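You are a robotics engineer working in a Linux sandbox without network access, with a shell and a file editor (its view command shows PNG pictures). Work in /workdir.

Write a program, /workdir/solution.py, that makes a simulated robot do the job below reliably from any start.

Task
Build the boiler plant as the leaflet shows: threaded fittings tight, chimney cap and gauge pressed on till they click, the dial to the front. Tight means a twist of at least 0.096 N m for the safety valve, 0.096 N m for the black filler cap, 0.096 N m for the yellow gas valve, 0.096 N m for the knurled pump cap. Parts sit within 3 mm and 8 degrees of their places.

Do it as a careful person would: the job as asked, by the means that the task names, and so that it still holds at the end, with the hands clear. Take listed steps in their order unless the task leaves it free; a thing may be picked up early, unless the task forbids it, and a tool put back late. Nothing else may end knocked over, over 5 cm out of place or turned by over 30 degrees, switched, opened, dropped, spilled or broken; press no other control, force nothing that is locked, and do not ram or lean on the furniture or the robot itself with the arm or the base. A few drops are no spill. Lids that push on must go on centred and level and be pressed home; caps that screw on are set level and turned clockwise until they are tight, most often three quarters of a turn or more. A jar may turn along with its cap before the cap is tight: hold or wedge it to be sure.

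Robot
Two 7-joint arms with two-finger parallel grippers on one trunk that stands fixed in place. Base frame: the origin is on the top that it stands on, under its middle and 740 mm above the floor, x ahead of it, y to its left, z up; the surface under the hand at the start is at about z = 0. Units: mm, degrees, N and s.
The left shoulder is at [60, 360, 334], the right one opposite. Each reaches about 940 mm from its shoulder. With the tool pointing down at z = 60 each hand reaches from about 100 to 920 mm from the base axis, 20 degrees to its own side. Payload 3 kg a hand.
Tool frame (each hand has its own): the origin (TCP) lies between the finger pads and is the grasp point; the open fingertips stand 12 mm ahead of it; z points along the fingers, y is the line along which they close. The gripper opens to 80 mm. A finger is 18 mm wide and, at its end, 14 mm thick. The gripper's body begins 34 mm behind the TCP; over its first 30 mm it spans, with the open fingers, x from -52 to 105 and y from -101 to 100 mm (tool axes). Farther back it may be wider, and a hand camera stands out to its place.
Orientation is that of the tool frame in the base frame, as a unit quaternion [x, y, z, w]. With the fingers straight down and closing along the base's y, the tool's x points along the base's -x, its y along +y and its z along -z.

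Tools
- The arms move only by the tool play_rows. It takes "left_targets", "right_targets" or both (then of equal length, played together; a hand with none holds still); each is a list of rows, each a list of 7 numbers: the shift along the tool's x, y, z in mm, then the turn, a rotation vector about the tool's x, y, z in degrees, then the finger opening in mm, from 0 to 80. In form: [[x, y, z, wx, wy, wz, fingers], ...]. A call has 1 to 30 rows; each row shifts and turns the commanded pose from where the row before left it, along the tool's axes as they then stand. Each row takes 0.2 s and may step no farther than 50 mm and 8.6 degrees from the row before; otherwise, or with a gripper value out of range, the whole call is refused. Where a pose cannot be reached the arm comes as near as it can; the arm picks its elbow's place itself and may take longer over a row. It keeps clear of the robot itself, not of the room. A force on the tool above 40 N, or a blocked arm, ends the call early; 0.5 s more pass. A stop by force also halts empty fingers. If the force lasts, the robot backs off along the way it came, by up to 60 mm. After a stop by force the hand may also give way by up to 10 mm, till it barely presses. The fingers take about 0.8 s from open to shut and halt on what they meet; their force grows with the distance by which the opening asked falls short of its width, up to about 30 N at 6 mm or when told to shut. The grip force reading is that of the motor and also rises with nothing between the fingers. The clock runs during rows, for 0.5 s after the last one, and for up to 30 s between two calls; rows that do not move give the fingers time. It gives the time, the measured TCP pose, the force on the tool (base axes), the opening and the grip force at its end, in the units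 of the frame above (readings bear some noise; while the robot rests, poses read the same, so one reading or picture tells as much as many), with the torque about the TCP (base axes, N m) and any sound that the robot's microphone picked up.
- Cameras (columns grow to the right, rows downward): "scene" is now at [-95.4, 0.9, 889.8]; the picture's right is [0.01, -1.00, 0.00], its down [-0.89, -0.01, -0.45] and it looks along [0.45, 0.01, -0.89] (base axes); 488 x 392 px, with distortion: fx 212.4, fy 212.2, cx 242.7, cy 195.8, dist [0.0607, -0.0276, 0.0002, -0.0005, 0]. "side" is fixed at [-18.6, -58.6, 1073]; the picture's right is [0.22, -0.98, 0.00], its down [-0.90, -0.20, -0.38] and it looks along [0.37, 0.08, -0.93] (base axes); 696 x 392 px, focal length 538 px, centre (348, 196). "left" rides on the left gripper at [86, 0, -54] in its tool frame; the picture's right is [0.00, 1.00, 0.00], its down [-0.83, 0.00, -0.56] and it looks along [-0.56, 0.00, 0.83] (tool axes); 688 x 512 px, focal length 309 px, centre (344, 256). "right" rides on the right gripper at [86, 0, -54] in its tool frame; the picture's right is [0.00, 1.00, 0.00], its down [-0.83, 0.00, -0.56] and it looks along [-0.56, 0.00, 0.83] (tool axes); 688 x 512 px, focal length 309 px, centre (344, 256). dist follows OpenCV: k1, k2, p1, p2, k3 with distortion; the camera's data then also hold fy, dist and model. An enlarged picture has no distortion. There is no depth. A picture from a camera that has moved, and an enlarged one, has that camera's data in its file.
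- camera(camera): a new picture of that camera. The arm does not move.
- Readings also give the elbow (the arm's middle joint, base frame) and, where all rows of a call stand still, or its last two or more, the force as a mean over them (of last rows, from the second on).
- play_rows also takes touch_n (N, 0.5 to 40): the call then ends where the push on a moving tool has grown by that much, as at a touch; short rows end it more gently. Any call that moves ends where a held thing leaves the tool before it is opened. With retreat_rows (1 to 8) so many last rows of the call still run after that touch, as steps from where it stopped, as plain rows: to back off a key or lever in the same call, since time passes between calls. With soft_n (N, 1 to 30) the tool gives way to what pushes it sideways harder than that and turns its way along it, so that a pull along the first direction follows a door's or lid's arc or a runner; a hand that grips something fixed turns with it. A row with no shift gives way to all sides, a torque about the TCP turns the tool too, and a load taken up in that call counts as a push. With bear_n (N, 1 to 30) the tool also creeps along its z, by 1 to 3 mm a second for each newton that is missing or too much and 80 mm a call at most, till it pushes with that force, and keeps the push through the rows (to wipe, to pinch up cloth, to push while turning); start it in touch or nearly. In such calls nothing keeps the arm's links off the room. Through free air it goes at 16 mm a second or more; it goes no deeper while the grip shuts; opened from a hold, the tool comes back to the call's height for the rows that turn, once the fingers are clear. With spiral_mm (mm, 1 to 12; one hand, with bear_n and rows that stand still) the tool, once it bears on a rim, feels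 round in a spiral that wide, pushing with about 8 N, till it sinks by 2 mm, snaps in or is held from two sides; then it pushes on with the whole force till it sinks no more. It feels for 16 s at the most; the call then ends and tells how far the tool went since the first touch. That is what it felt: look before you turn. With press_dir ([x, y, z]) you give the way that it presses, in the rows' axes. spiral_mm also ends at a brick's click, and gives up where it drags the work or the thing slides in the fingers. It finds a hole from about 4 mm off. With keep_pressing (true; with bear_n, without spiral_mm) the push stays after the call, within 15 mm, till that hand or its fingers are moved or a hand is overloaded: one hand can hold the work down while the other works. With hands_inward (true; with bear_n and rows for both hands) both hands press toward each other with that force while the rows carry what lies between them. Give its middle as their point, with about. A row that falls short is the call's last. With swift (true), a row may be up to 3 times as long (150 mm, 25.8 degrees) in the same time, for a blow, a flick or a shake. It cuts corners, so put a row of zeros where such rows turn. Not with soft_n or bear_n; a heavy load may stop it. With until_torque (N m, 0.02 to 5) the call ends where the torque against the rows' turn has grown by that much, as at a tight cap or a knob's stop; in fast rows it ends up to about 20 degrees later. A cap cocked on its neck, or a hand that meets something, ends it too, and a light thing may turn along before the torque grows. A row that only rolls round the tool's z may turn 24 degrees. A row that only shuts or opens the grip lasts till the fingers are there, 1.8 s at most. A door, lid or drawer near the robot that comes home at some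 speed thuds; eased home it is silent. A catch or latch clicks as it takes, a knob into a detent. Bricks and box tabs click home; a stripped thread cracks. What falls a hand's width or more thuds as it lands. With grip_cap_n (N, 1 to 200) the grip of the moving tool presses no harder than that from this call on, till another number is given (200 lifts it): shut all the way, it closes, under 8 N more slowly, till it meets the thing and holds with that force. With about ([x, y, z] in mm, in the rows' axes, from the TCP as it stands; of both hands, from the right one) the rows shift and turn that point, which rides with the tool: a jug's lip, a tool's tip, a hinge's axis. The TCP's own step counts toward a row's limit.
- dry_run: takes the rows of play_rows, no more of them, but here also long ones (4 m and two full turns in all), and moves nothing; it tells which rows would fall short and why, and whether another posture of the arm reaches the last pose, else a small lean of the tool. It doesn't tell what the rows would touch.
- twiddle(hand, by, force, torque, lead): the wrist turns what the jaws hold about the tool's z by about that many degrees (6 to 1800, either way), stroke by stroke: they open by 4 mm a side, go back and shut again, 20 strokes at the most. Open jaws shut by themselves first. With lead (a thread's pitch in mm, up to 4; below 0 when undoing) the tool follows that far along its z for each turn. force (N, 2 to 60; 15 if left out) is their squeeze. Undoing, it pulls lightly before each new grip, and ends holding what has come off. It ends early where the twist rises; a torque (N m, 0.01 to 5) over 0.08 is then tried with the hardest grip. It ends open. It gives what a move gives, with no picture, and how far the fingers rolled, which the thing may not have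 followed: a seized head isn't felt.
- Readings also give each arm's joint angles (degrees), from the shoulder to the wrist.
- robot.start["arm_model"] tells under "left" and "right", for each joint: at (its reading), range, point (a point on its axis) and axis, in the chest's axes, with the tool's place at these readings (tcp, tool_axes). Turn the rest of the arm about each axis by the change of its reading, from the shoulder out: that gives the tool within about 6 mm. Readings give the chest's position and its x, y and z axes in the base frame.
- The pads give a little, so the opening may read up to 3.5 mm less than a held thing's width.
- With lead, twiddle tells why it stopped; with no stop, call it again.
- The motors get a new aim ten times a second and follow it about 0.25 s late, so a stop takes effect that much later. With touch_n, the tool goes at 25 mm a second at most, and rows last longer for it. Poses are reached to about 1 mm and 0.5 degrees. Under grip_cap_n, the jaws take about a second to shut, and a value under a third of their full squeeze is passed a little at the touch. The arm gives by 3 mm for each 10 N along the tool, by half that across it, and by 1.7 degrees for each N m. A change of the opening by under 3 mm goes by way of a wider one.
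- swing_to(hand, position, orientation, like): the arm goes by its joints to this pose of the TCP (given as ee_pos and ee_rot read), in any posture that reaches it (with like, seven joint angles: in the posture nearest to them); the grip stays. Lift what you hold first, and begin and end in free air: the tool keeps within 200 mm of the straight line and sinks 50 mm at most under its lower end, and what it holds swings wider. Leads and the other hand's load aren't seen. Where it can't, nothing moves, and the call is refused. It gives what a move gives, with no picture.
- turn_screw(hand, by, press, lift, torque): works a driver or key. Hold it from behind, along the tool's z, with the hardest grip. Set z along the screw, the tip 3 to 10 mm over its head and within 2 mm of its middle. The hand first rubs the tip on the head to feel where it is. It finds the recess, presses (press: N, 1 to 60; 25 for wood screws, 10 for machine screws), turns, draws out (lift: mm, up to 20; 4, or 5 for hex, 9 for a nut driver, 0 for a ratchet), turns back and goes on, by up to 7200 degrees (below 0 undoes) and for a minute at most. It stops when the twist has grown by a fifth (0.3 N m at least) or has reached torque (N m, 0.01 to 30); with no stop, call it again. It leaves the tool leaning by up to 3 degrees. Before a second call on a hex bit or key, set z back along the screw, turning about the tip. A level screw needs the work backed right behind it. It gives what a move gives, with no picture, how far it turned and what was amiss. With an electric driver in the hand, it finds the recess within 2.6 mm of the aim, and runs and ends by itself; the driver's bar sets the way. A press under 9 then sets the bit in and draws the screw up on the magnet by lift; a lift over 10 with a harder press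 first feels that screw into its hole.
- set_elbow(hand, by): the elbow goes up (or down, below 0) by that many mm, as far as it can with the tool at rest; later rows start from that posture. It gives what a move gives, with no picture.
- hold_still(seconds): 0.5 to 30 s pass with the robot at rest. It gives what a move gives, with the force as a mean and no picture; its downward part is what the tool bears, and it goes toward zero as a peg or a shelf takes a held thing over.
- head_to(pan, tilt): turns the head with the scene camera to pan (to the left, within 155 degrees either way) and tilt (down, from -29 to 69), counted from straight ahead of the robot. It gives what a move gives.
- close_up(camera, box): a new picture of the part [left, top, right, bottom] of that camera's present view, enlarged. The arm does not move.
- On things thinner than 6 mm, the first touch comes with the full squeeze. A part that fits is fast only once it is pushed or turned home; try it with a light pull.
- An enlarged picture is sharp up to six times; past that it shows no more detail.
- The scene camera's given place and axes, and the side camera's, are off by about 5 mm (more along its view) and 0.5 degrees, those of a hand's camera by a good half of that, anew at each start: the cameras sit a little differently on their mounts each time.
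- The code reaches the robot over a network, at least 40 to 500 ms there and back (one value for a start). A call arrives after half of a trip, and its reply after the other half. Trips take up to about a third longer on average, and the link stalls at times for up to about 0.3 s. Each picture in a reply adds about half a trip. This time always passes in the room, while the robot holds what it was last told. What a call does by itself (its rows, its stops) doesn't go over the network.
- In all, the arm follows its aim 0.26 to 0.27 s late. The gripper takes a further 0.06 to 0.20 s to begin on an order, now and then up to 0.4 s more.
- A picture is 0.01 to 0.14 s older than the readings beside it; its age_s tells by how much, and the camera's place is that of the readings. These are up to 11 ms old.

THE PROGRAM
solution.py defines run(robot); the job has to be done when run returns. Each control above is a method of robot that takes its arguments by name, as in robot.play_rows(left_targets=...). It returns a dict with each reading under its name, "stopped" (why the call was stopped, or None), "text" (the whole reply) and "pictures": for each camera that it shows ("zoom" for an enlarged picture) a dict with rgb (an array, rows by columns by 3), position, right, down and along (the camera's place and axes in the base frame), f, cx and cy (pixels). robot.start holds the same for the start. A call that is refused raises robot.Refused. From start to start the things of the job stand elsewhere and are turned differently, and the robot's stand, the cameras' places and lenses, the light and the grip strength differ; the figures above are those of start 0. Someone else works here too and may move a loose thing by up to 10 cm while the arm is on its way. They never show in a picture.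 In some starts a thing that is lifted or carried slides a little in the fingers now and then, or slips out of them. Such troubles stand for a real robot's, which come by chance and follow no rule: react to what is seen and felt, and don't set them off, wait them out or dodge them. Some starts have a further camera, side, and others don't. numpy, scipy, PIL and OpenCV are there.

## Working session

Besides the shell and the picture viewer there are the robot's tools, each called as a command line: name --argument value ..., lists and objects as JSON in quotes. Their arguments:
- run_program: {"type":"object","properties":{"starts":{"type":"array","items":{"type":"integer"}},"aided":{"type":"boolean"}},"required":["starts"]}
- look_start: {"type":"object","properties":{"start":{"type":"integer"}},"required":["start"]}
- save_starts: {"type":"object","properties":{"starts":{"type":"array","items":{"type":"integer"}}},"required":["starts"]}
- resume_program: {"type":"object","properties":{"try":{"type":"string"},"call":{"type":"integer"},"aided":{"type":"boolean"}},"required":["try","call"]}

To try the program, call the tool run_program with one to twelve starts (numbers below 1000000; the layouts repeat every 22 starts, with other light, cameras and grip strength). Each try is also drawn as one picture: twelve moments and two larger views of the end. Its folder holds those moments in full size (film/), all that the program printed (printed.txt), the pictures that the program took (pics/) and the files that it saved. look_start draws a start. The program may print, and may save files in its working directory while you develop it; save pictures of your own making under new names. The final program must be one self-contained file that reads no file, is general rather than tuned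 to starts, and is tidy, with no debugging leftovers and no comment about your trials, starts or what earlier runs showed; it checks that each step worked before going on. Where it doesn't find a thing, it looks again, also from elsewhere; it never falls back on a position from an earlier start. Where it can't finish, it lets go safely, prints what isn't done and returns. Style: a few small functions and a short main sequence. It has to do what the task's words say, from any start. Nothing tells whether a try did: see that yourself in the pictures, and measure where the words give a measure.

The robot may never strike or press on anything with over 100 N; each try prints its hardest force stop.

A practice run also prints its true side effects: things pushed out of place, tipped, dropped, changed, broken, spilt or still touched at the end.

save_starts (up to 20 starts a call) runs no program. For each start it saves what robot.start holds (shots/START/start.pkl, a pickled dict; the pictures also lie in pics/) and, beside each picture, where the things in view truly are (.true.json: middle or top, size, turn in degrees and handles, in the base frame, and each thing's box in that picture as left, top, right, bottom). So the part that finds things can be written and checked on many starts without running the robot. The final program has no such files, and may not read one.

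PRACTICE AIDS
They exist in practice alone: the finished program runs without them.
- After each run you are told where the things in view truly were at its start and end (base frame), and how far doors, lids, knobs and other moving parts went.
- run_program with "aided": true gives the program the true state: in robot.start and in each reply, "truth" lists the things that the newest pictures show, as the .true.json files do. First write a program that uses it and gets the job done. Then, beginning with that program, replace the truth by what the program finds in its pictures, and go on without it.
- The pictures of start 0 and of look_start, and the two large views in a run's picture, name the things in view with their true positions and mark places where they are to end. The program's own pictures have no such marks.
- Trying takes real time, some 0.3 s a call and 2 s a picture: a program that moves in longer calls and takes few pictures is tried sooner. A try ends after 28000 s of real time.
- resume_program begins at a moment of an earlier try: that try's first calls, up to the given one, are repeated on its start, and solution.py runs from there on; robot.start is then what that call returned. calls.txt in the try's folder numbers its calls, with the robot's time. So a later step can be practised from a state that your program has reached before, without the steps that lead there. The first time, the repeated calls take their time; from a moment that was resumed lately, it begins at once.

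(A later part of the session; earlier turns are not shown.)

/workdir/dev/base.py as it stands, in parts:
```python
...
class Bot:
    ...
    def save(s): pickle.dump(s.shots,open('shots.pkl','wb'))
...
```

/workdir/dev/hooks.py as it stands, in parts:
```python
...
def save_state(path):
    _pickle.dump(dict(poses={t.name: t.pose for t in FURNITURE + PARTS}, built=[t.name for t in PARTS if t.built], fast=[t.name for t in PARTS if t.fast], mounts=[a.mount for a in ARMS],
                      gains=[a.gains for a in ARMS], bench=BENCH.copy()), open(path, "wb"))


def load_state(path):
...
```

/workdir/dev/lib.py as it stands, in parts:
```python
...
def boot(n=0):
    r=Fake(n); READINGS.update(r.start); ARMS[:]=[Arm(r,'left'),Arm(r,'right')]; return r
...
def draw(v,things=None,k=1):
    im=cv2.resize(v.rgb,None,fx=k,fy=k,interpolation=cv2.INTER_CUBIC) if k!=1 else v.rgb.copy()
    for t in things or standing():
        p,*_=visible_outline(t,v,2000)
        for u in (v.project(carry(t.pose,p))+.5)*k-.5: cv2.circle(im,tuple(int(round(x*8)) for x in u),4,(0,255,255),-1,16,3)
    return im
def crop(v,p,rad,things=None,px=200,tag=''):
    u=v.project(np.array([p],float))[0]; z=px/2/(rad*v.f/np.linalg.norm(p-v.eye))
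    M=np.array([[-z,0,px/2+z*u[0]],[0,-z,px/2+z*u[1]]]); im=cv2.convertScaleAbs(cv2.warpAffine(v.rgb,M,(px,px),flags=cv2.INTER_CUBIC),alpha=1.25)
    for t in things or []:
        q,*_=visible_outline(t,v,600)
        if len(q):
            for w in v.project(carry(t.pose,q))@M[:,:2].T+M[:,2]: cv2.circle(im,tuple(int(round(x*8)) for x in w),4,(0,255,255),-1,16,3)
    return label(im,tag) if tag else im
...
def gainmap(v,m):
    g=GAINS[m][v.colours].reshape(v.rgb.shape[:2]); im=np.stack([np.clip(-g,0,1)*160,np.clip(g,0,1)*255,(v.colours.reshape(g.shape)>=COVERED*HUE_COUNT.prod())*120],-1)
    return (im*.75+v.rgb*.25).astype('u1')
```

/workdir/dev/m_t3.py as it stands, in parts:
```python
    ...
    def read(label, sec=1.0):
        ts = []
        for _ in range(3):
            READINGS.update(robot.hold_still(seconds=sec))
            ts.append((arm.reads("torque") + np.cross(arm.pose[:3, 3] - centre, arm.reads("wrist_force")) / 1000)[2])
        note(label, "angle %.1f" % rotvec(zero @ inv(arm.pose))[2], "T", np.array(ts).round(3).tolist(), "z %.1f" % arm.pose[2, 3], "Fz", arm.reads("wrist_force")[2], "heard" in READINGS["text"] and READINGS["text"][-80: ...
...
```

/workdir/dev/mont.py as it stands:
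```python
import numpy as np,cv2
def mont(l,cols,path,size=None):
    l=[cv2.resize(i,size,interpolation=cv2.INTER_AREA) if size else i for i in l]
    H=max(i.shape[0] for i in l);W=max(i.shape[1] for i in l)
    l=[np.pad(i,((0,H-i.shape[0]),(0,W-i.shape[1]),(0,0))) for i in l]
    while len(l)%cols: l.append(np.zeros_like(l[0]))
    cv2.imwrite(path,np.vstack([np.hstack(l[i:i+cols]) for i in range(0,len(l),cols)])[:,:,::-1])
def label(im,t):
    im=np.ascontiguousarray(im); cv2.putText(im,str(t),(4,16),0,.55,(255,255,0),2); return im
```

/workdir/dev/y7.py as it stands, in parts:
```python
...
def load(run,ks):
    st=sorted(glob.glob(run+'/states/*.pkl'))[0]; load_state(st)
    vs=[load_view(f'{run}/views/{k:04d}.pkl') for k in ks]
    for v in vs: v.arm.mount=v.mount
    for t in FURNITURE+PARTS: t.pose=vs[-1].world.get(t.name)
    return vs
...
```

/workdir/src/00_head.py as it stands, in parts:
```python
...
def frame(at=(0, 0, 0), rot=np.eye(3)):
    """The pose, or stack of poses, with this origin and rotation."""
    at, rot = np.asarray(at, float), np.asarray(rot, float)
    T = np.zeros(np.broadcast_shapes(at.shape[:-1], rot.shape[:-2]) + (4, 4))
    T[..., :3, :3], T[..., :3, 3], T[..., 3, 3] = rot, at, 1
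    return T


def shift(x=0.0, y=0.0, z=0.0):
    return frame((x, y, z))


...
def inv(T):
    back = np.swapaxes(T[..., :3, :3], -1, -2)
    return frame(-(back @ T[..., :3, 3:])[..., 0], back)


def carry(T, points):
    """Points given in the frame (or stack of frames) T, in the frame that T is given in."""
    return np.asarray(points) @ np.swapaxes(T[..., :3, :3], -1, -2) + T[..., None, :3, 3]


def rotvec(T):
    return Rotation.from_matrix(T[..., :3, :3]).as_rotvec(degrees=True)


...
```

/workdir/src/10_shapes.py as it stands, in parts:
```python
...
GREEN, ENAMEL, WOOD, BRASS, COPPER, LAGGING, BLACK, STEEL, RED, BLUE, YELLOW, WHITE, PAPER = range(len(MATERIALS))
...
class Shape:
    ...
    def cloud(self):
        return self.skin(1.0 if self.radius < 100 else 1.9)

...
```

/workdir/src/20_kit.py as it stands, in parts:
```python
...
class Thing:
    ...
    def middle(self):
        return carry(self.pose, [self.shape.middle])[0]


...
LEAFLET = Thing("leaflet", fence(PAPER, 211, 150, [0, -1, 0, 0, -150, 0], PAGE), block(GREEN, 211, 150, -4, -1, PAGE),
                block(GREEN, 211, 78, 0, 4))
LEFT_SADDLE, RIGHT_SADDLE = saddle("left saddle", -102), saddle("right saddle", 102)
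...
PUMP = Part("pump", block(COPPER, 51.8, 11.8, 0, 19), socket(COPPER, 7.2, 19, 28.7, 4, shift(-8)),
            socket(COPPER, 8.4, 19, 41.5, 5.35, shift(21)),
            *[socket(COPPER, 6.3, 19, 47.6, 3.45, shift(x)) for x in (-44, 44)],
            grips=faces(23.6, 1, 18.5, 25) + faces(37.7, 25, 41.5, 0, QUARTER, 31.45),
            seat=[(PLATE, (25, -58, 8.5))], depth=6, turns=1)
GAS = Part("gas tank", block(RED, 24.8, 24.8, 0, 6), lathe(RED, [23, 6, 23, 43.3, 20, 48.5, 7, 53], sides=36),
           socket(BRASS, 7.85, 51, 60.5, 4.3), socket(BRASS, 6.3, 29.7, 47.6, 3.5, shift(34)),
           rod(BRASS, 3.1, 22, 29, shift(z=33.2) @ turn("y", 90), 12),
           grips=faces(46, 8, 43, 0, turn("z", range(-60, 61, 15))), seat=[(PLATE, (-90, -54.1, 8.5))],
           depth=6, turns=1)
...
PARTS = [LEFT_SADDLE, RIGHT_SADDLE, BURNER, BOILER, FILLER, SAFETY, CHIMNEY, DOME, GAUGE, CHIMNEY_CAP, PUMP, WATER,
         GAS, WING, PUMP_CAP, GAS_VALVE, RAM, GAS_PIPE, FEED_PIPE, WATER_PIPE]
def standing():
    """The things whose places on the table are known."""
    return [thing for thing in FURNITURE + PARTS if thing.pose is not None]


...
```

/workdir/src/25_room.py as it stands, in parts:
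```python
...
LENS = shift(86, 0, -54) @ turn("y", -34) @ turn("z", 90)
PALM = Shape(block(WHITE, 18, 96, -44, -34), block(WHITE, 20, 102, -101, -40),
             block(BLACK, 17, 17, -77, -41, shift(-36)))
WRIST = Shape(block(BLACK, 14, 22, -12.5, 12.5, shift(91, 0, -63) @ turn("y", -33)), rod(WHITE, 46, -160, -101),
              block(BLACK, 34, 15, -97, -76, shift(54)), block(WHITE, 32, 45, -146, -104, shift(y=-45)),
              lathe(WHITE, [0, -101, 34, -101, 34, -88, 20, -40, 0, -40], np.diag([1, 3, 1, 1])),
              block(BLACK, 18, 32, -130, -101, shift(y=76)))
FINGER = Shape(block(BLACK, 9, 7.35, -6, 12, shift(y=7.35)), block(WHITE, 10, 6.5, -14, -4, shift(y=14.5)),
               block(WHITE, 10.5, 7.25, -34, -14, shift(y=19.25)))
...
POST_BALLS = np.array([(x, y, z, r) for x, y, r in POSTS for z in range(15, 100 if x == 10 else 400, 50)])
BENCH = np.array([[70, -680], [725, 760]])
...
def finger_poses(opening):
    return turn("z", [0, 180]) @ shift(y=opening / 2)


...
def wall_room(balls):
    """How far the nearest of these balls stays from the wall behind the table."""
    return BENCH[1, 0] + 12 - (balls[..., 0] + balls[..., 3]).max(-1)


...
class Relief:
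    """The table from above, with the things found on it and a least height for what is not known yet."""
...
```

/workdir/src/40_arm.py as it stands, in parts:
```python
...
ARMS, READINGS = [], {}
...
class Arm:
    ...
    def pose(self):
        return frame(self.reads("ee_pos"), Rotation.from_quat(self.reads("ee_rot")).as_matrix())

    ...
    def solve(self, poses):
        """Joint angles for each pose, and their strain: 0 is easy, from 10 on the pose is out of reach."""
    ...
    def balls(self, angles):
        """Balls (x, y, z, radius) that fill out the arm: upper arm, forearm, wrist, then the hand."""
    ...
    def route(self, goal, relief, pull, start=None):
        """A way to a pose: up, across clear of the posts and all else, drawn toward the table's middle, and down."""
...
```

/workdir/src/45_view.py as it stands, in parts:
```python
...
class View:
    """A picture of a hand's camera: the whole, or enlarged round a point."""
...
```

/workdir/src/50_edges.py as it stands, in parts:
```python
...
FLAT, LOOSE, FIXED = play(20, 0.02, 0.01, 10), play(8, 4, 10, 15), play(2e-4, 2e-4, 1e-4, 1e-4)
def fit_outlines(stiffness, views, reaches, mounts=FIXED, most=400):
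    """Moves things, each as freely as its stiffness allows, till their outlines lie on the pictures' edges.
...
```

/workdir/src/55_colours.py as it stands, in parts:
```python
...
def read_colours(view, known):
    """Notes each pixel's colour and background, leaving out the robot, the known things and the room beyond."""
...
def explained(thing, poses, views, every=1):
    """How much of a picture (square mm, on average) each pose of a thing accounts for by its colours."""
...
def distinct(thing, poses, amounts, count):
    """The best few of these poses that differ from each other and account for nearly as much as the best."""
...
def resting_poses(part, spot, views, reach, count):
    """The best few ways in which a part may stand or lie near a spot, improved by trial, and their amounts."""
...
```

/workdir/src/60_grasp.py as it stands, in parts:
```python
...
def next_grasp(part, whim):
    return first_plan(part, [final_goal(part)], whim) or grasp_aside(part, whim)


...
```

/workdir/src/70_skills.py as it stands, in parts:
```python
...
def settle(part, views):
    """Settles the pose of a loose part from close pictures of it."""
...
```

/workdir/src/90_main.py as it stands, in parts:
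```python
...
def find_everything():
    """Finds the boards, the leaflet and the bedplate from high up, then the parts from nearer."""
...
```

View /workdir/tmp/f71.png

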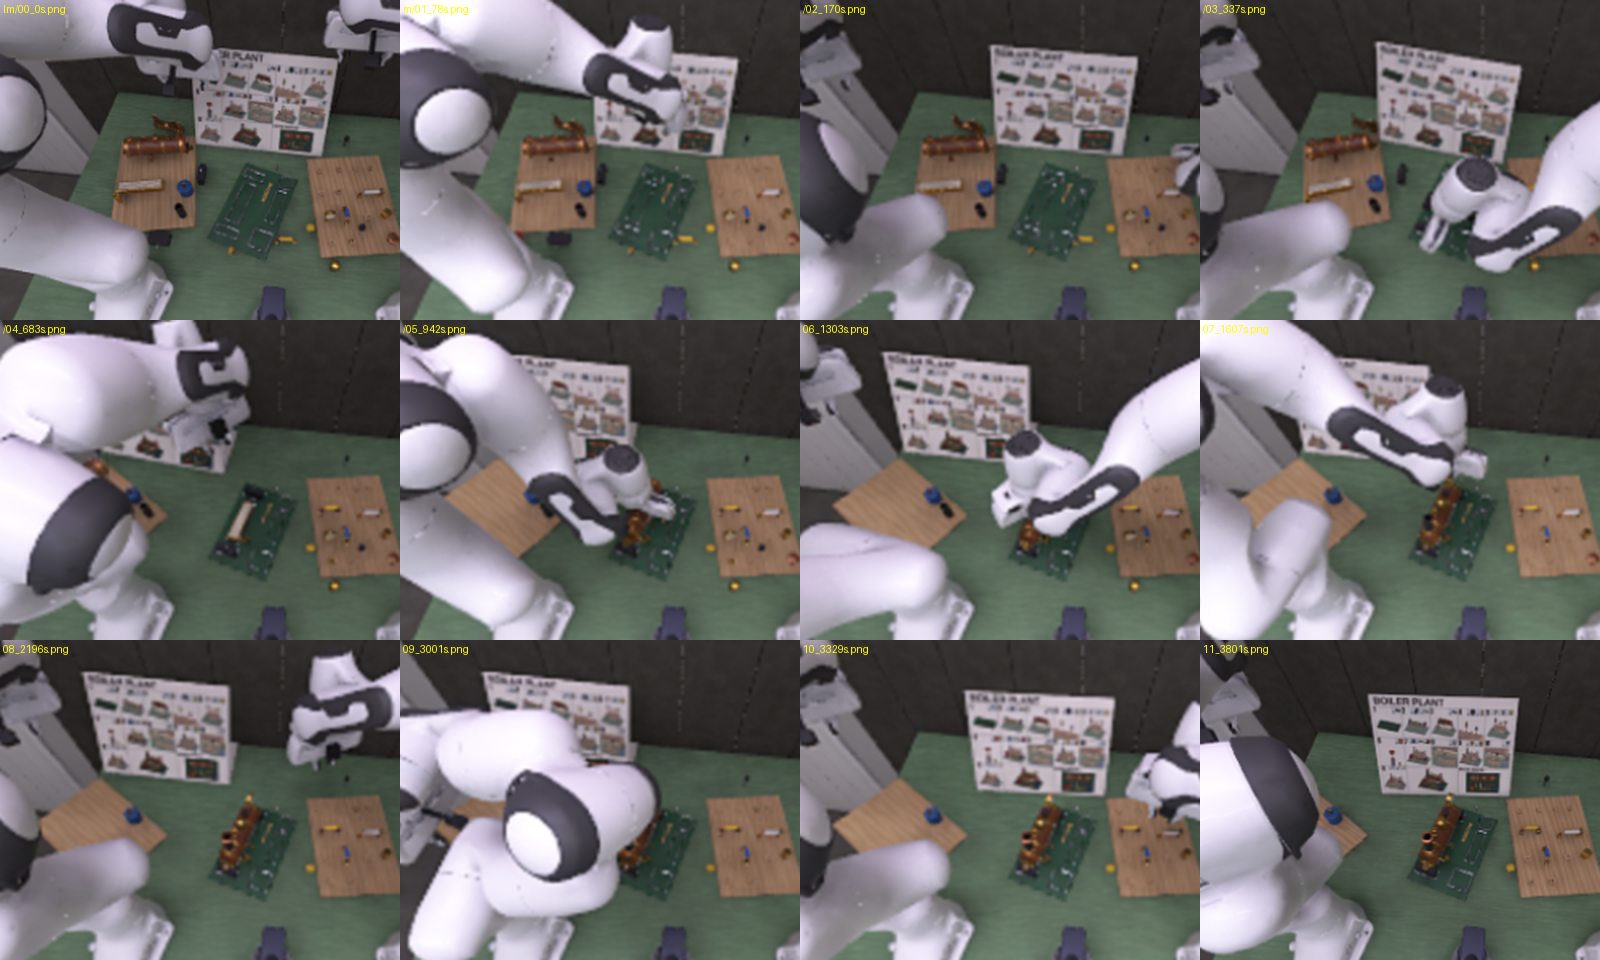

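```bash
cd /workdir && export OMP_NUM_THREADS=1 OPENBLAS_NUM_THREADS=1; sed -n 86,262p runs/042_start71/calls.txt | awk '{printf "%s:%s:%s ",$1,$2,substr($4,1,4)}'; echo; python3 - <<'E'
from PIL import Image, ImageDraw
import glob,json,os
fs=sorted(glob.glob('runs/042_start71/pics/*.png'),key=lambda f:int(os.path.basename(f).split('_')[0]))
fs=[f for f in fs if 83<=int(os.path.basename(f).split('_')[0])<=272]
W=Image.new('RGB',(1840,1100))
for i,f in enumerate(fs[:48]):
    j=json.load(open(f[:-3]+'json'))
    im=Image.open(f).convert('RGB').resize((230,172),Image.LANCZOS).rotate(180)
    ImageDraw.Draw(im).text((3,3),os.path.basename(f)[:-4]+' %d %d %d'%tuple(j['position']),fill='yellow')
    W.paste(im,(i%8*230,i//8*175))
W.crop((0,0,1840,175*((len(fs[:48])+7)//8))).save('tmp/f71.png'); print(len(fs))
E
```

```text
86:152.5:clos 87:154.1:play 88:155.9:play 89:157.4:play 90:159.6:play 91:159.7:dry_ 92:166.2:play 93:167.6:play 94:170.3:play 95:171.3:play 96:172.8:play 97:173.1:dry_ 98:177.9:play 99:177.9:clos 100:178.3:dry_ 101:182.1:play 102:182.1:clos 103:183.7:dry_ 104:186.7:play 105:186.8:dry_ 106:186.9:clos 107:188.2:play 108:190.1:play 109:191.3:play 110:192.3:play 111:194.5:play 112:194.6:dry_ 113:197.6:play 114:199.0:play 115:199.3:dry_ 116:205.9:play 117:206.6:play 118:206.7:clos 119:206.8:clos 120:206.9:clos 121:208.7:play 122:208.7:clos 123:208.8:clos 124:215.5:play 125:216.3:play 126:217.7:play 127:219.1:play 128:221.9:play 129:222.9:play 130:224.5:play 131:224.8:dry_ 132:227.1:play 133:227.2:clos 134:227.4:dry_ 135:230.4:play 136:230.5:clos 137:234.1:dry_ 138:240.7:play 139:243.2:play 140:243.3:dry_ 141:248.5:play 142:248.6:dry_ 143:248.7:clos 144:250.2:play 145:252.1:play 146:253.1:play 147:255.3:play 148:255.4:dry_ 149:258.4:play 150:259.9:play 151:260.1:dry_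 152:264.6:play 153:264.7:clos 154:264.8:clos 155:264.9:clos 156:266.4:play 157:266.5:clos 158:266.6:clos 159:271.3:play 160:272.7:play 161:275.0:play 162:276.5:play 163:278.0:play 164:278.3:dry_ 165:284.0:play 166:284.1:dry_ 167:287.0:play 168:287.1:clos 169:287.4:dry_ 170:291.5:play 171:291.6:clos 172:292.3:dry_ 173:296.4:play 174:296.6:dry_ 175:296.6:clos 176:298.1:play 177:299.9:play 178:301.6:play 179:303.7:play 180:303.8:dry_ 181:310.4:play 182:311.4:play 183:313.0:play 184:313.1:dry_ 185:318.5:play 186:318.6:clos 187:318.6:clos 188:318.7:clos 189:320.3:play 190:320.4:clos 191:320.4:clos 192:325.9:play 193:327.3:play 194:329.2:play 195:330.4:play 196:331.9:play 197:332.2:dry_ 198:337.0:play 199:337.1:clos 200:337.4:dry_ 201:342.3:play 202:342.4:dry_ 203:348.4:play 204:348.4:clos 205:348.9:dry_ 206:350.7:play 207:350.7:clos 208:351.0:dry_ 209:354.0:play 210:354.0:clos 211:354.6:dry_ 212:359.0:play 213:359.1:dry_ 214:365.5:play 215:371.5:play 216:371.7:dry_ 217:378.2:play 218:379.4:play 219:379.5:dry_ 220:379.6:clos 221:379.8:dry_ 222:386.3:play 223:387.7:play 224:387.8:dry_ 225:391.6:play 226:391.6:came 227:391.8:dry_ 228:396.5:play 229:396.6:came 230:396.7:dry_ 231:400.1:play 232:400.1:came 233:400.3:dry_ 234:402.1:play 235:402.1:came 236:402.5:dry_ 237:404.7:play 238:404.8:came 239:404.9:dry_ 240:408.7:play 241:408.8:came 242:408.9:dry_ 243:413.1:play 244:413.2:came 245:413.3:dry_ 246:415.9:play 247:416.0:came 248:416.1:dry_ 249:422.7:play 250:423.5:play 251:423.5:came 252:427.7:dry_ 253:433.5:play 254:433.6:dry_ 255:439.3:play 256:439.4:came 257:439.5:dry_ 258:441.3:play 259:441.4:came 260:441.5:dry_ 261:443.9:play 262:443.9:came 
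38
```

View /workdir/tmp/f71.png

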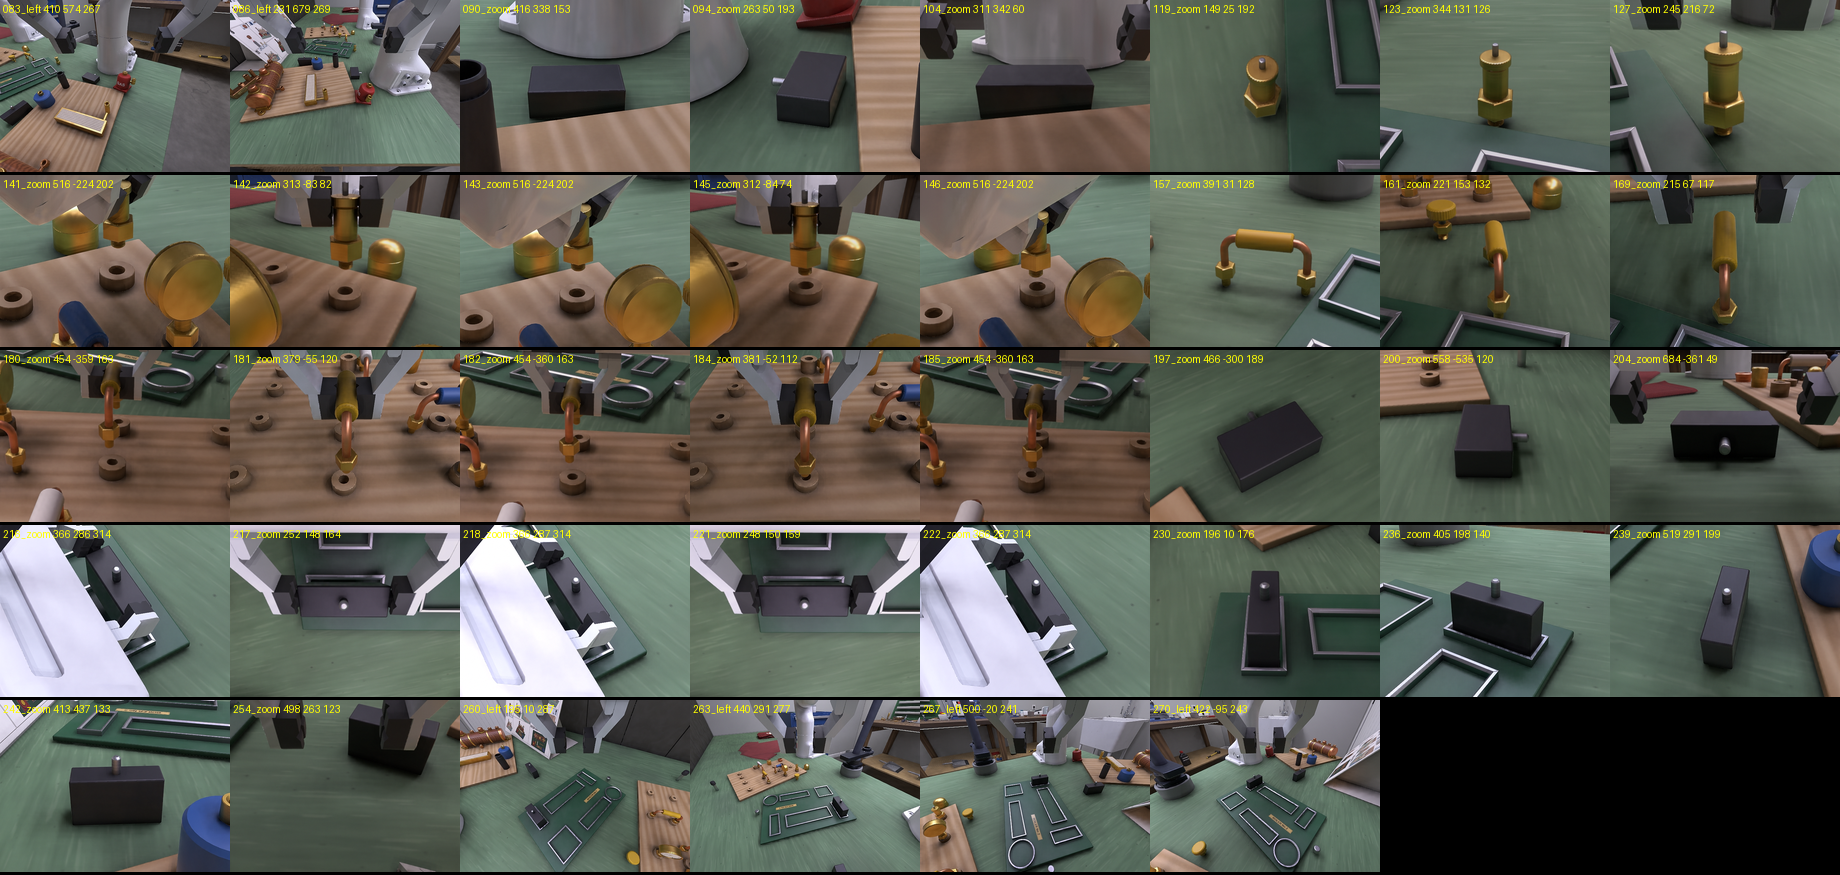

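```bash
cd /workdir && export OMP_NUM_THREADS=1 OPENBLAS_NUM_THREADS=1; cat > dev/replay.py <<'E'
exec(open('/workdir/dev/lib.py').read())
import os
def pics(run): return sorted(glob.glob(f'/workdir/runs/{run}/pics/*.png'),key=lambda f:int(os.path.basename(f).split('_')[0]))
def cam(f):
    j=json.load(open(f[:-3]+'json')); R=np.column_stack([j[k] for k in('right','down','along')])
    return frame(j['position'],Rotation.from_matrix(R).as_matrix()),j
def pic_view(f,side=None):
    T,j=cam(f); v=View.__new__(View); v.arm=ARMS[(side or f[-9:-4].strip('_'))=='right']
    v.rgb=cv2.imread(f)[...,::-1].copy(); v.f=j['f']; v.centre=np.array([j['cx'],j['cy']])-.5; v.given=T; v.offset=np.zeros(3); v.hand=T@inv(LENS)
    o=v.arm.other
    v.robot_parts=[(PALM,v.hand)]+[(FINGER,p) for p in v.hand@finger_poses(80)]+[(PALM,o.home),(WRIST,o.home)]
    v.arm_balls=np.concatenate([v.arm.balls(v.arm.solve(v.hand[None])[0])[0][:5],o.balls(o.solve(o.home[None])[0])[0][:10],POST_BALLS])
    return v
def resurvey(run,n=22):
    fs=[f for f in pics(run) if f.endswith(('left.png','right.png')) and '/000_' not in f][:n]
    vs=[pic_view(f) for f in fs]; it=iter([vs[:6],vs[6:]])
    globals()['survey']=lambda *a: next(it)
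    find_everything(); return vs
def where(t): return '%s %s yaw %.0f up %.2f'%(t.name,t.middle.round(0),rotvec(t.pose)[2],t.pose[2,2])
if __name__=='__main__' and len(sys.argv)>1:
    boot(0); QUIET=True; run=sys.argv[1]
    vs=resurvey(run); save_state(f'data/state_{run}.pkl'); print(BENCH.tolist())
    for t in standing(): print(where(t))
    cv2.imwrite(f'tmp/rs_{run}.png',np.vstack([np.hstack([draw(v,[LEAFLET,GAS,PUMP])[::-1,::-1,::-1] for v in row]) for row in (vs[:3],vs[-4:-1])]))
E
(python3 dev/replay.py 042_start70 > tmp/rs70.txt 2>&1 &) ; python3 dev/replay.py 042_start71 > tmp/rs71.txt 2>&1; sleep 3; paste tmp/rs70.txt tmp/rs71.txt | column -t -s$'\t'
```

```text
bash: column: command not found
```

```bash
cd /workdir && cat tmp/rs70.txt; head -8 tmp/rs71.txt; grep -i "pump \|saddle" tmp/rs71.txt; export OMP_NUM_THREADS=1; python3 - <<'E'
import sys; sys.argv=sys.argv[:1]
exec(open('dev/replay.py').read()); boot(0); QUIET=True
for s in ('state4','state_042_start70'):
    load_state(f'data/{s}.pkl'); print(s,BENCH.tolist(),where(LEAFLET),LEAFLET.pose[:3,3].round(),where(GAS))
    for p in PARTS[:PARTS.index(GAS)]: p.pose=p.place; p.built=True
    g=next_grasp(GAS,0); print(g and (g.cost,g.arm.side))
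E
```

```text
[[70, -680], [715, 530]]
plain board [374. 305.   5.] yaw -171 up 1.00
board with holders [ 368. -309.    9.] yaw 9 up 1.00
leaflet [609.  -2. 133.] yaw -90 up 1.00
bedplate [380.  -0.   7.] yaw -90 up 1.00
left saddle [156.  95.  24.] yaw 55 up 1.00
right saddle [259.  17.  23.] yaw -15 up 1.00
burner [329. 339.  34.] yaw -81 up 1.00
boiler [480. 321.  46.] yaw -81 up 1.00
filler cap [ 241. -304.   21.] yaw -6 up 1.00
safety valve [293. -91.  29.] yaw 13 up 1.00
chimney [245. 192.  40.] yaw -6 up 1.00
dome [ 173. -367.   15.] yaw 12 up 1.00
gauge [ 300. -234.   39.] yaw -81 up 1.00
chimney cap [ 260. -418.   17.] yaw 2 up 1.00
pump [162. 235.  27.] yaw -142 up 0.90
water tank [417. 226.  34.] yaw -20 up 1.00
gas tank [589. 292.  31.] yaw 67 up 1.00
wing valve [ 566. -285.    9.] yaw -0 up 1.00
pump cap [ 328. -407.   23.] yaw -12 up 1.00
gas valve [ 434. -103.   24.] yaw 7 up 1.00
pump ram [ 410. -218.   33.] yaw -11 up 1.00
yellow pipe [ 303. -168.   21.] yaw 168 up 1.00
white pipe [ 501. -398.   31.] yaw 6 up 1.00
blue pipe [ 338. -343.   31.] yaw 123 up 1.00
[[70, -680], [715, 630]]
plain board [376. 399.   5.] yaw 12 up 1.00
board with holders [ 374. -210.    9.] yaw 10 up 1.00
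leaflet [613. 108. 133.] yaw -90 up 1.00
bedplate [321.  83.   7.] yaw -15 up 1.00
left saddle [413. 262.  23.] yaw 92 up 1.00
right saddle [186. 338.  10.] yaw -125 up -0.02
burner [329. 430.  34.] yaw -78 up 1.00
left saddle [413. 262.  23.] yaw 92 up 1.00
right saddle [186. 338.  10.] yaw -125 up -0.02
pump [588. 413.  25.] yaw -102 up 1.00
pump cap [ 339. -304.   23.] yaw -13 up 1.00
pump ram [ 592. -186.   23.] yaw -2 up 1.00
state4 [[70, -680], [705, 530]] leaflet [612.  -1. 133.] yaw -89 up 1.00 [612.  -1.   0.] gas tank [590. 293.  31.] yaw 67 up 1.00
(np.float64(7.184860377184357), 'left')
state_042_start70 [[70, -680], [715, 530]] leaflet [609.  -2. 133.] yaw -90 up 1.00 [608.  -2.   0.] gas tank [589. 292.  31.] yaw 67 up 1.00
(np.float64(4.875685227919587), 'left')
```

View /workdir/tmp/rs_042_start70.png

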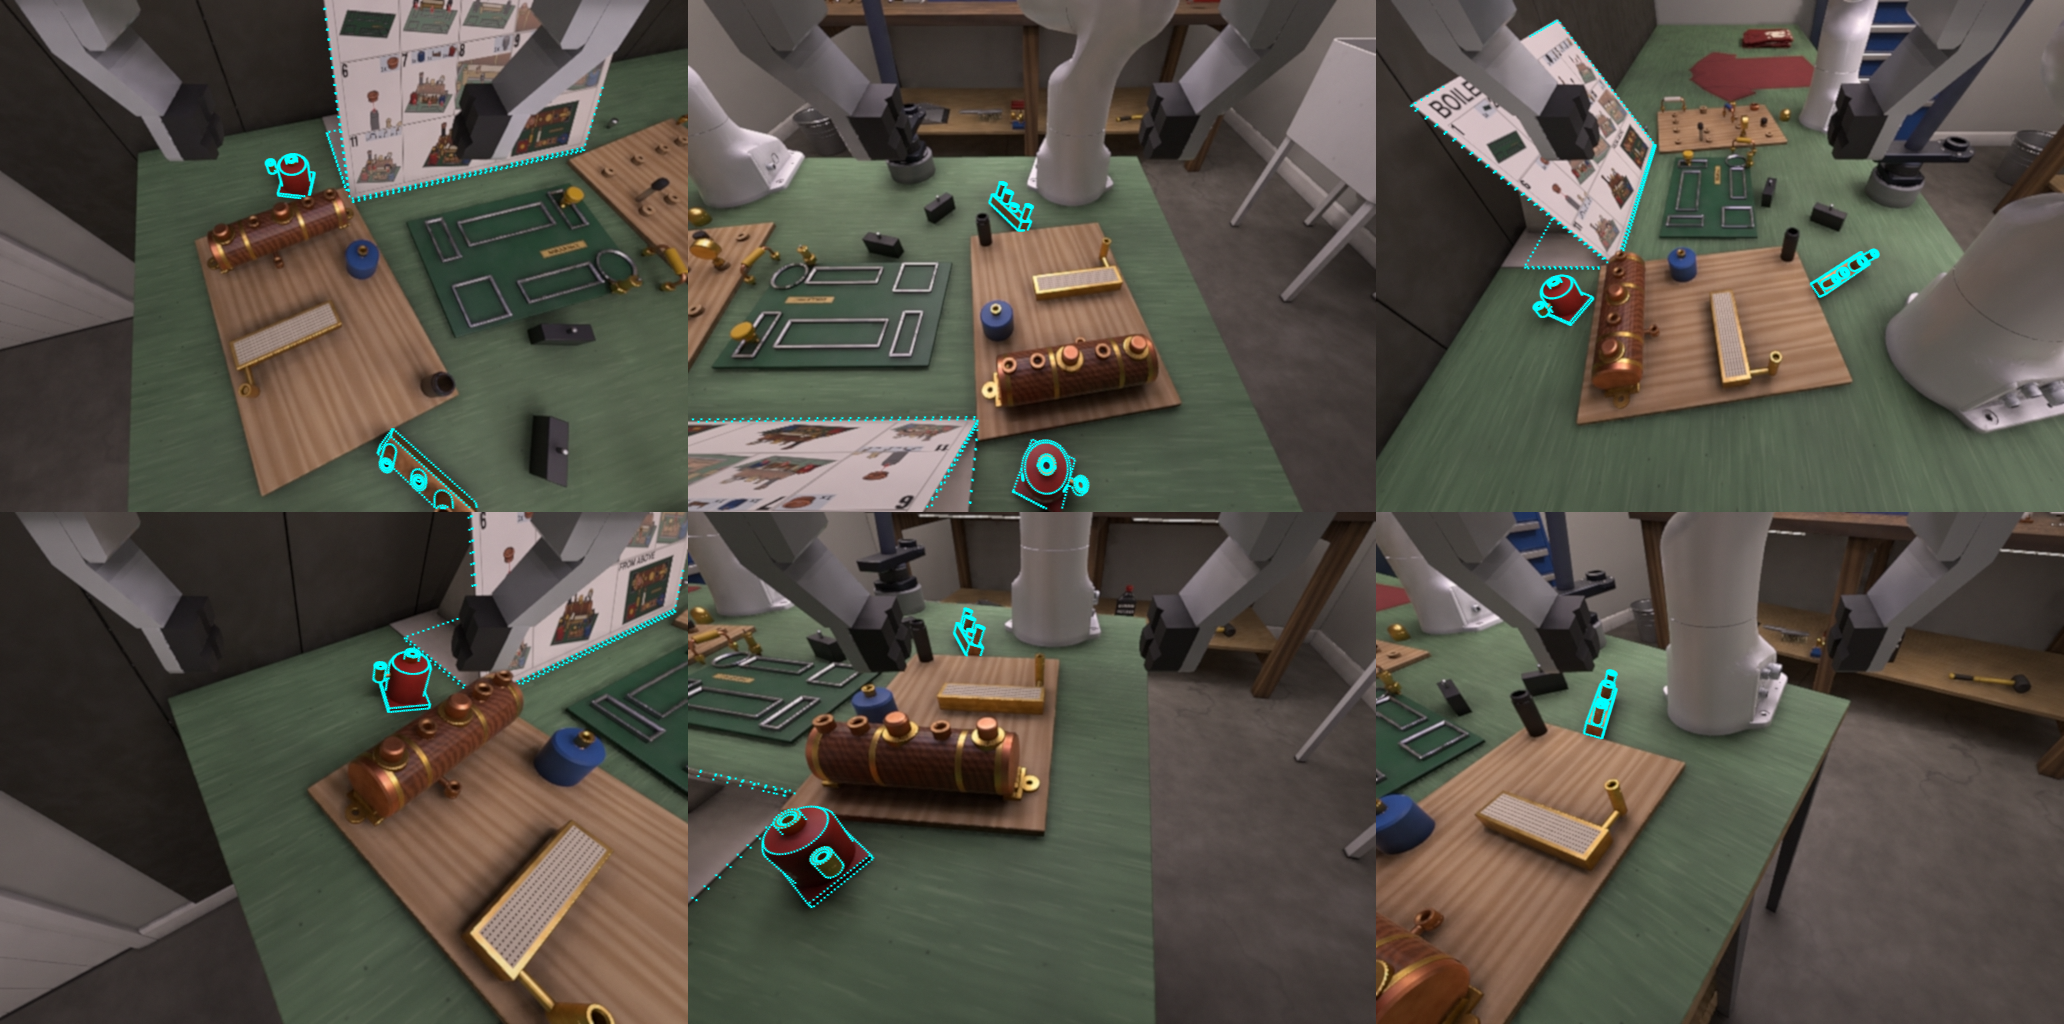

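```bash
cd /workdir && export OMP_NUM_THREADS=1; python3 - <<'E'
from PIL import Image, ImageDraw
import glob,json,os
def sheet(run,sel,out):
    fs=sorted(glob.glob(f'runs/{run}/pics/*.png'),key=lambda f:int(os.path.basename(f).split('_')[0]))
    print(len(fs)); print([os.path.basename(f)[:-4] for f in fs if 'zoom' not in f][24:])
    fs=sel(fs)
    W=Image.new('RGB',(1840,175*((len(fs)+7)//8)))
    for i,f in enumerate(fs):
        j=json.load(open(f[:-3]+'json'))
        im=Image.open(f).convert('RGB').resize((230,172),Image.LANCZOS).rotate(180)
        ImageDraw.Draw(im).text((3,3),os.path.basename(f)[:-4]+' %d %d %d'%tuple(j['position']),fill='yellow')
        W.paste(im,(i%8*230,i//8*175))
    W.save(out)
sheet('042_start70',lambda fs:fs[-36:-20],'tmp/f70.png')
E
python3 - <<'E'
import sys; sys.argv=sys.argv[:1]
exec(open('dev/replay.py').read()); boot(0); QUIET=True
load_state('data/state_042_start71.pkl')
P={os.path.basename(f)[:-4]:f for f in pics('042_start71')}
arm=ARMS[1]
def tool(n):
    return cam(P[n])[0]
for n in ('204_zoom','217_zoom','216_zoom','239_zoom','242_zoom','254_zoom'): print(n,tool(n)[:3,3].round(),tool(n)[:3,2].round(2),tool(n)[:3,0].round(2))
E
```

```text
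211
['084_left', '088_left']
204_zoom [ 685. -361.   50.] [-0.86  0.01 -0.51] [-0.01 -1.    0.  ]
217_zoom [253. 148. 165.] [-0.49  0.13 -0.86] [0.26 0.97 0.  ]
216_zoom [366. 287. 314.] [-0.45 -0.47 -0.76] [ 0.73 -0.69 -0.01]
239_zoom [520. 291. 200.] [-0.62 -0.17 -0.76] [ 0.26 -0.97  0.01]
242_zoom [413. 437. 134.] [-0.   -0.9  -0.44] [ 1. -0.  0.]
254_zoom [498. 263. 123.] [-0.57 -0.02 -0.82] [ 0.04 -1.   -0.01]
```

View /workdir/tmp/f70.png

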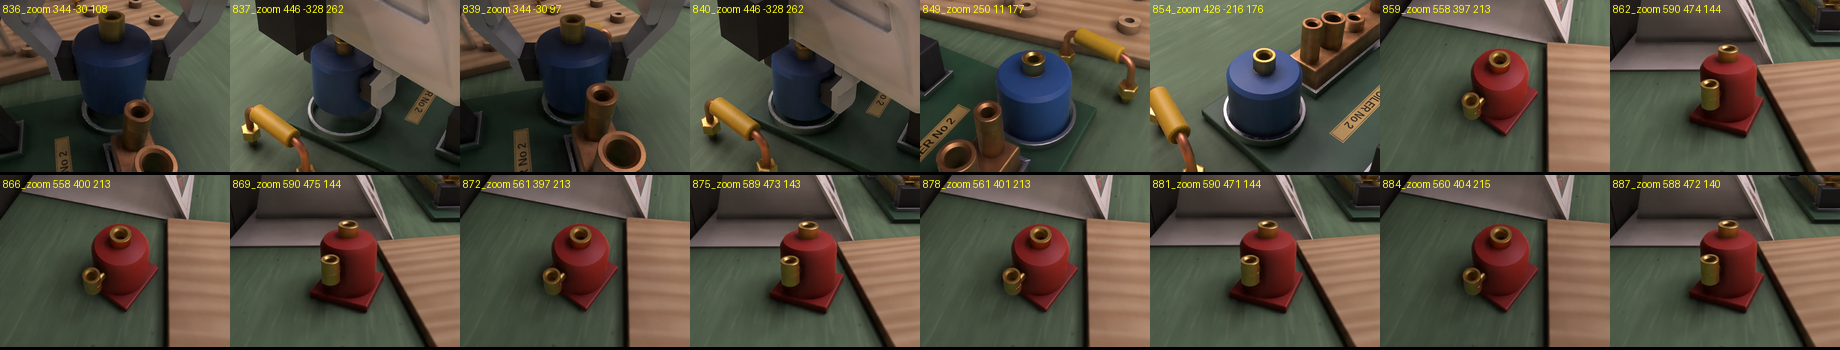

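```bash
cd /workdir && export OMP_NUM_THREADS=1; cat > tmp/a70.py <<'E'
import sys; sys.argv=sys.argv[:1]
exec(open('dev/replay.py').read()); boot(0); QUIET=True
load_state('data/state_042_start70.pkl')
P={os.path.basename(f)[:-4]:f for f in pics('042_start70')}
for p in PARTS[:PARTS.index(GAS)]: p.pose=p.place; p.built=True
ims=[]
for a,b in (('859','862'),('866','869'),('872','875')):
    vs=[pic_view(P[n+'_zoom'],'left') for n in (a,b)]
    exp=GAS.pose; GAS.pose=None
    for v in vs: read_colours(v,standing())
    poses, amounts = resting_poses(GAS, carry(exp, [GAS.shape.heart])[0], vs, 2, 10)
    for pose in [exp,*distinct(GAS,poses,amounts,7)]:
        GAS.pose=pose; e,l=fit_outlines({GAS:LOOSE},vs,(4,2.5,1.5),most=160)[GAS]
        print('  ',where(GAS),'edges %.2f len %d col %.2f'%(e,l,explained(GAS,GAS.pose[None],vs)[0]/GAS.shape.area))
    GAS.pose=exp
    settle(GAS,vs); print(where(GAS))
    ims.append(np.hstack([draw(v,[GAS])[::-1,::-1,::-1] for v in vs]+[gainmap(vs[0],RED)[::-1,::-1,::-1]]))
    g=next_grasp(GAS,0); print(g and (g.cost,g.arm.side))
cv2.imwrite('tmp/f70.png',cv2.resize(np.vstack(ims[:2]),None,fx=.6,fy=.6))
E
python3 tmp/a70.py &
cat > tmp/a71.py <<'E'
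import sys; sys.argv=sys.argv[:1]
exec(open('dev/replay.py').read()); boot(0); QUIET=True
load_state('data/state_042_start71.pkl')
P={os.path.basename(f)[:-4]:f for f in pics('042_start71')}
def tool_from(n):
    T,j=cam(P[n]); return T
# the zoom camera is the hand camera with a shifted centre
for n in ('104_zoom','204_zoom','217_zoom','216_zoom','254_zoom'):
    T=tool_from(n)@inv(LENS); print(n,T[:3,3].round(),'z',T[:3,2].round(2),'x',T[:3,0].round(2))
arm=ARMS[1]; A=tool_from('204_zoom')@inv(LENS); B=tool_from('217_zoom')@inv(LENS)
A=shift(z=25)@A@shift(z=32); B=shift(z=10)@B
RIGHT_SADDLE.pose=None; arm.opening=0.
arm.load=RIGHT_SADDLE; arm.hold=shift(z=0)
rel=Relief()
for pull in (0,70):
  path=arm.route(B,rel,pull,A); ang,st=arm.solve(path); balls=arm.balls(ang)
  L=carry(LEAFLET.pose,LEAFLET.shape.cloud[::20])
  for T,a,s,b in list(zip(path,ang,st,balls))[::2]:
    d=(np.linalg.norm(b[:,None,:3]-L,axis=2).min(1)-b[:,3]); print(T[:3,3].round(),T[:3,2].round(2),a.round(),'%.1f'%s,'leaf %.0f ball %d'%(d.min(),d.argmin()),'wall %.0f'%wall_room(b))
E
python3 tmp/a71.py > tmp/a71.txt; wait; cat tmp/a71.txt
```

```text
   gas tank [590. 292.  31.] yaw 67 up 1.00 edges 0.56 len 760 col 0.57
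   gas tank [590. 292.  31.] yaw 67 up 1.00 edges 0.55 len 760 col 0.57
   gas tank [584. 274.  28.] yaw -113 up 1.00 edges 0.19 len 776 col 0.50
   gas tank [594. 286.  31.] yaw 9 up 1.00 edges 0.32 len 744 col 0.45
   gas tank [594. 270.  19.] yaw -27 up 0.98 edges 0.12 len 792 col 0.54
   gas tank [588. 271.  24.] yaw 99 up 0.10 edges 0.07 len 471 col 0.53
   gas tank [595. 274.  14.] yaw 22 up 0.14 edges 0.08 len 477 col 0.46
   gas tank [577. 280.  29.] yaw 174 up 0.98 edges 0.10 len 748 col 0.34
gas tank [590. 292.  31.] yaw 67 up 1.00
(np.float64(4.848593898777862), 'left')
   gas tank [590. 292.  31.] yaw 67 up 1.00 edges 0.56 len 760 col 0.56
   gas tank [590. 292.  31.] yaw 67 up 1.00 edges 0.55 len 756 col 0.56
   gas tank [585. 274.  29.] yaw -107 up 0.99 edges 0.15 len 764 col 0.46
   gas tank [591. 271.  23.] yaw -55 up 0.98 edges 0.10 len 768 col 0.54
   gas tank [594. 286.  31.] yaw 9 up 1.00 edges 0.30 len 740 col 0.48
   gas tank [589. 270.  23.] yaw 88 up -0.06 edges 0.07 len 459 col 0.52
   gas tank [593. 275.  17.] yaw -7 up -0.01 edges 0.09 len 408 col 0.48
   gas tank [584. 265.  14.] yaw -123 up -0.04 edges 0.10 len 444 col 0.47
gas tank [590. 292.  31.] yaw 67 up 1.00
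(np.float64(4.847306266406887), 'left')
   gas tank [590. 292.  31.] yaw 67 up 1.00 edges 0.55 len 756 col 0.55
   gas tank [590. 292.  31.] yaw 67 up 1.00 edges 0.54 len 756 col 0.55
   gas tank [584. 277.  30.] yaw -113 up 1.00 edges 0.33 len 752 col 0.51
   gas tank [594. 271.  20.] yaw -25 up 0.99 edges 0.14 len 792 col 0.51
   gas tank [594. 286.  31.] yaw 9 up 1.00 edges 0.30 len 744 col 0.46
   gas tank [590. 273.  25.] yaw -65 up 0.98 edges 0.08 len 744 col 0.50
   gas tank [580. 266.  11.] yaw -116 up -0.17 edges 0.08 len 387 col 0.46
   gas tank [588. 270.  27.] yaw 94 up 0.02 edges 0.08 len 459 col 0.50
gas tank [590. 292.  31.] yaw 67 up 1.00
(np.float64(4.847458793486477), 'left')
104_zoom [211. 340.  47.] z [-0.42 -0.01 -0.91] x [ 0.91  0.01 -0.42]
204_zoom [ 584. -360.   37.] z [-0.42  0.   -0.91] x [ 0.91 -0.01 -0.42]
217_zoom [241. 152.  64.] z [-0.87  0.24 -0.43] x [-0.42  0.11  0.9 ]
216_zoom [303. 221. 270.] z [-0.08 -0.07 -0.99] x [ 0.68  0.72 -0.11]
254_zoom [412. 261.  70.] z [-0.01  0.   -1.  ] x [ 1.    0.04 -0.01]
[ 571. -360.   41.] [-0.42  0.   -0.91] [  -0.   34.    0.  114.    0.   57. -180.] 0.0 leaf 134 ball 9 wall 7
[ 571. -360.   72.] [-0.42  0.   -0.91] [  -0.   30.    0.  115.    0.   60. -180.] 0.0 leaf 134 ball 9 wall 7
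[ 551. -345.   72.] [-0.43  0.02 -0.9 ] [   1.   28.    0.  119.    2.   59. -174.] 0.0 leaf 121 ball 9 wall 25
[ 546. -295.   72.] [-0.46  0.05 -0.89] [   5.   29.    1.  118.    6.   61. -157.] 0.0 leaf 78 ball 9 wall 25
[ 539. -246.   75.] [-0.49  0.09 -0.87] [   9.   30.    2.  116.   10.   63. -140.] 0.0 leaf 39 ball 9 wall 25
[ 533. -205.   95.] [-0.52  0.12 -0.85] [  12.   29.    2.  115.   14.   67. -125.] 0.0 leaf 11 ball 9 wall 25
[ 528. -185.  179.] [-0.53  0.13 -0.84] [  14.   20.    1.  113.   15.   77. -115.] 0.0 leaf 10 ball 9 wall 27
[ 508. -138.  206.] [-0.57  0.16 -0.81] [ 18.  18.   1. 113.  19.  81. -97.] 0.0 leaf 4 ball 9 wall 40
[483. -93. 194.] [-0.61  0.18 -0.77] [ 22.  20.   2. 113.  24.  80. -79.] 0.1 leaf 4 ball 9 wall 56
[456. -50. 161.] [-0.65  0.2  -0.73] [ 25.  24.   3. 114.  29.  77. -63.] 0.1 leaf 8 ball 9 wall 76
[426.  -9. 122.] [-0.69  0.22 -0.69] [ 29.  29.   4. 113.  33.  74. -48.] 0.1 leaf 16 ball 9 wall 98
[393.  29.  81.] [-0.73  0.23 -0.64] [ 32.  35.   5. 112.  38.  72. -33.] 0.2 leaf 29 ball 9 wall 123
[358.  64.  77.] [-0.77  0.24 -0.59] [ 35.  36.   6. 111.  42.  72. -17.] 0.2 leaf 54 ball 7 wall 150
[320.  97.  74.] [-0.8   0.24 -0.54] [ 39.  38.   7. 111.  46.  73.  -1.] 0.3 leaf 73 ball 7 wall 180
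[282. 126.  74.] [-0.84  0.24 -0.49] [ 42.  39.   8. 110.  51.  74.  15.] 0.3 leaf 95 ball 7 wall 211
[247. 149.  74.] [-0.87  0.24 -0.44] [ 45.  41.   8. 109.  54.  75.  29.] 0.4 leaf 115 ball 7 wall 241
[ 571. -360.   41.] [-0.42  0.   -0.91] [  -0.   34.    0.  114.    0.   57. -180.] 0.0 leaf 134 ball 9 wall 7
[ 571. -360.   72.] [-0.42  0.   -0.91] [  -0.   30.    0.  115.    0.   60. -180.] 0.0 leaf 134 ball 9 wall 7
[ 545. -324.   72.] [-0.42  0.   -0.91] [   3.   27.    0.  120.    2.   58. -177.] 0.0 leaf 101 ball 9 wall 32
[ 521. -266.   76.] [-0.44  0.03 -0.9 ] [   9.   25.    1.  123.    6.   57. -165.] 0.0 leaf 52 ball 9 wall 53
[ 513. -218.   76.] [-0.47  0.06 -0.88] [  13.   26.    2.  122.   11.   59. -148.] 0.0 leaf 11 ball 9 wall 56
[ 506. -179.  151.] [-0.5   0.09 -0.86] [  16.   19.    1.  120.   14.   69. -132.] 0.0 leaf 9 ball 9 wall 58
[ 496. -132.  181.] [-0.53  0.12 -0.84] [  20.   18.    1.  117.   18.   74. -114.] 0.0 leaf 8 ball 9 wall 61
[479. -95. 178.] [-0.57  0.15 -0.81] [ 23.  19.   2. 116.  22.  75. -97.] 0.1 leaf 9 ball 9 wall 70
[464. -65. 163.] [-0.6   0.18 -0.78] [ 25.  22.   2. 115.  26.  75. -81.] 0.1 leaf 6 ball 9 wall 77
[447. -37. 142.] [-0.64  0.2  -0.74] [ 27.  25.   3. 115.  29.  74. -66.] 0.1 leaf 7 ball 9 wall 87
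[427. -11. 123.] [-0.68  0.22 -0.7 ] [ 29.  28.   4. 114.  33.  74. -50.] 0.1 leaf 15 ball 9 wall 98
[406.  14.  89.] [-0.72  0.23 -0.65] [ 30.  34.   5. 112.  36.  73. -36.] 0.2 leaf 21 ball 9 wall 111
[384.  38.  78.] [-0.76  0.24 -0.6 ] [ 32.  36.   6. 111.  39.  74. -21.] 0.2 leaf 34 ball 7 wall 125
[360.  59.  74.] [-0.8   0.24 -0.55] [ 34.  38.   6. 110.  42.  75.  -5.] 0.2 leaf 41 ball 7 wall 141
[335.  78.  74.] [-0.83  0.24 -0.5 ] [ 36.  39.   6. 109.  45.  77.  10.] 0.3 leaf 50 ball 7 wall 159
[303. 101.  74.] [-0.87  0.24 -0.44] [ 39.  41.   7. 109.  49.  79.  26.] 0.3 leaf 67 ball 7 wall 185
[250. 145.  74.] [-0.87  0.24 -0.43] [ 45.  41.   8. 109.  54.  75.  31.] 0.4 leaf 111 ball 7 wall 236
```

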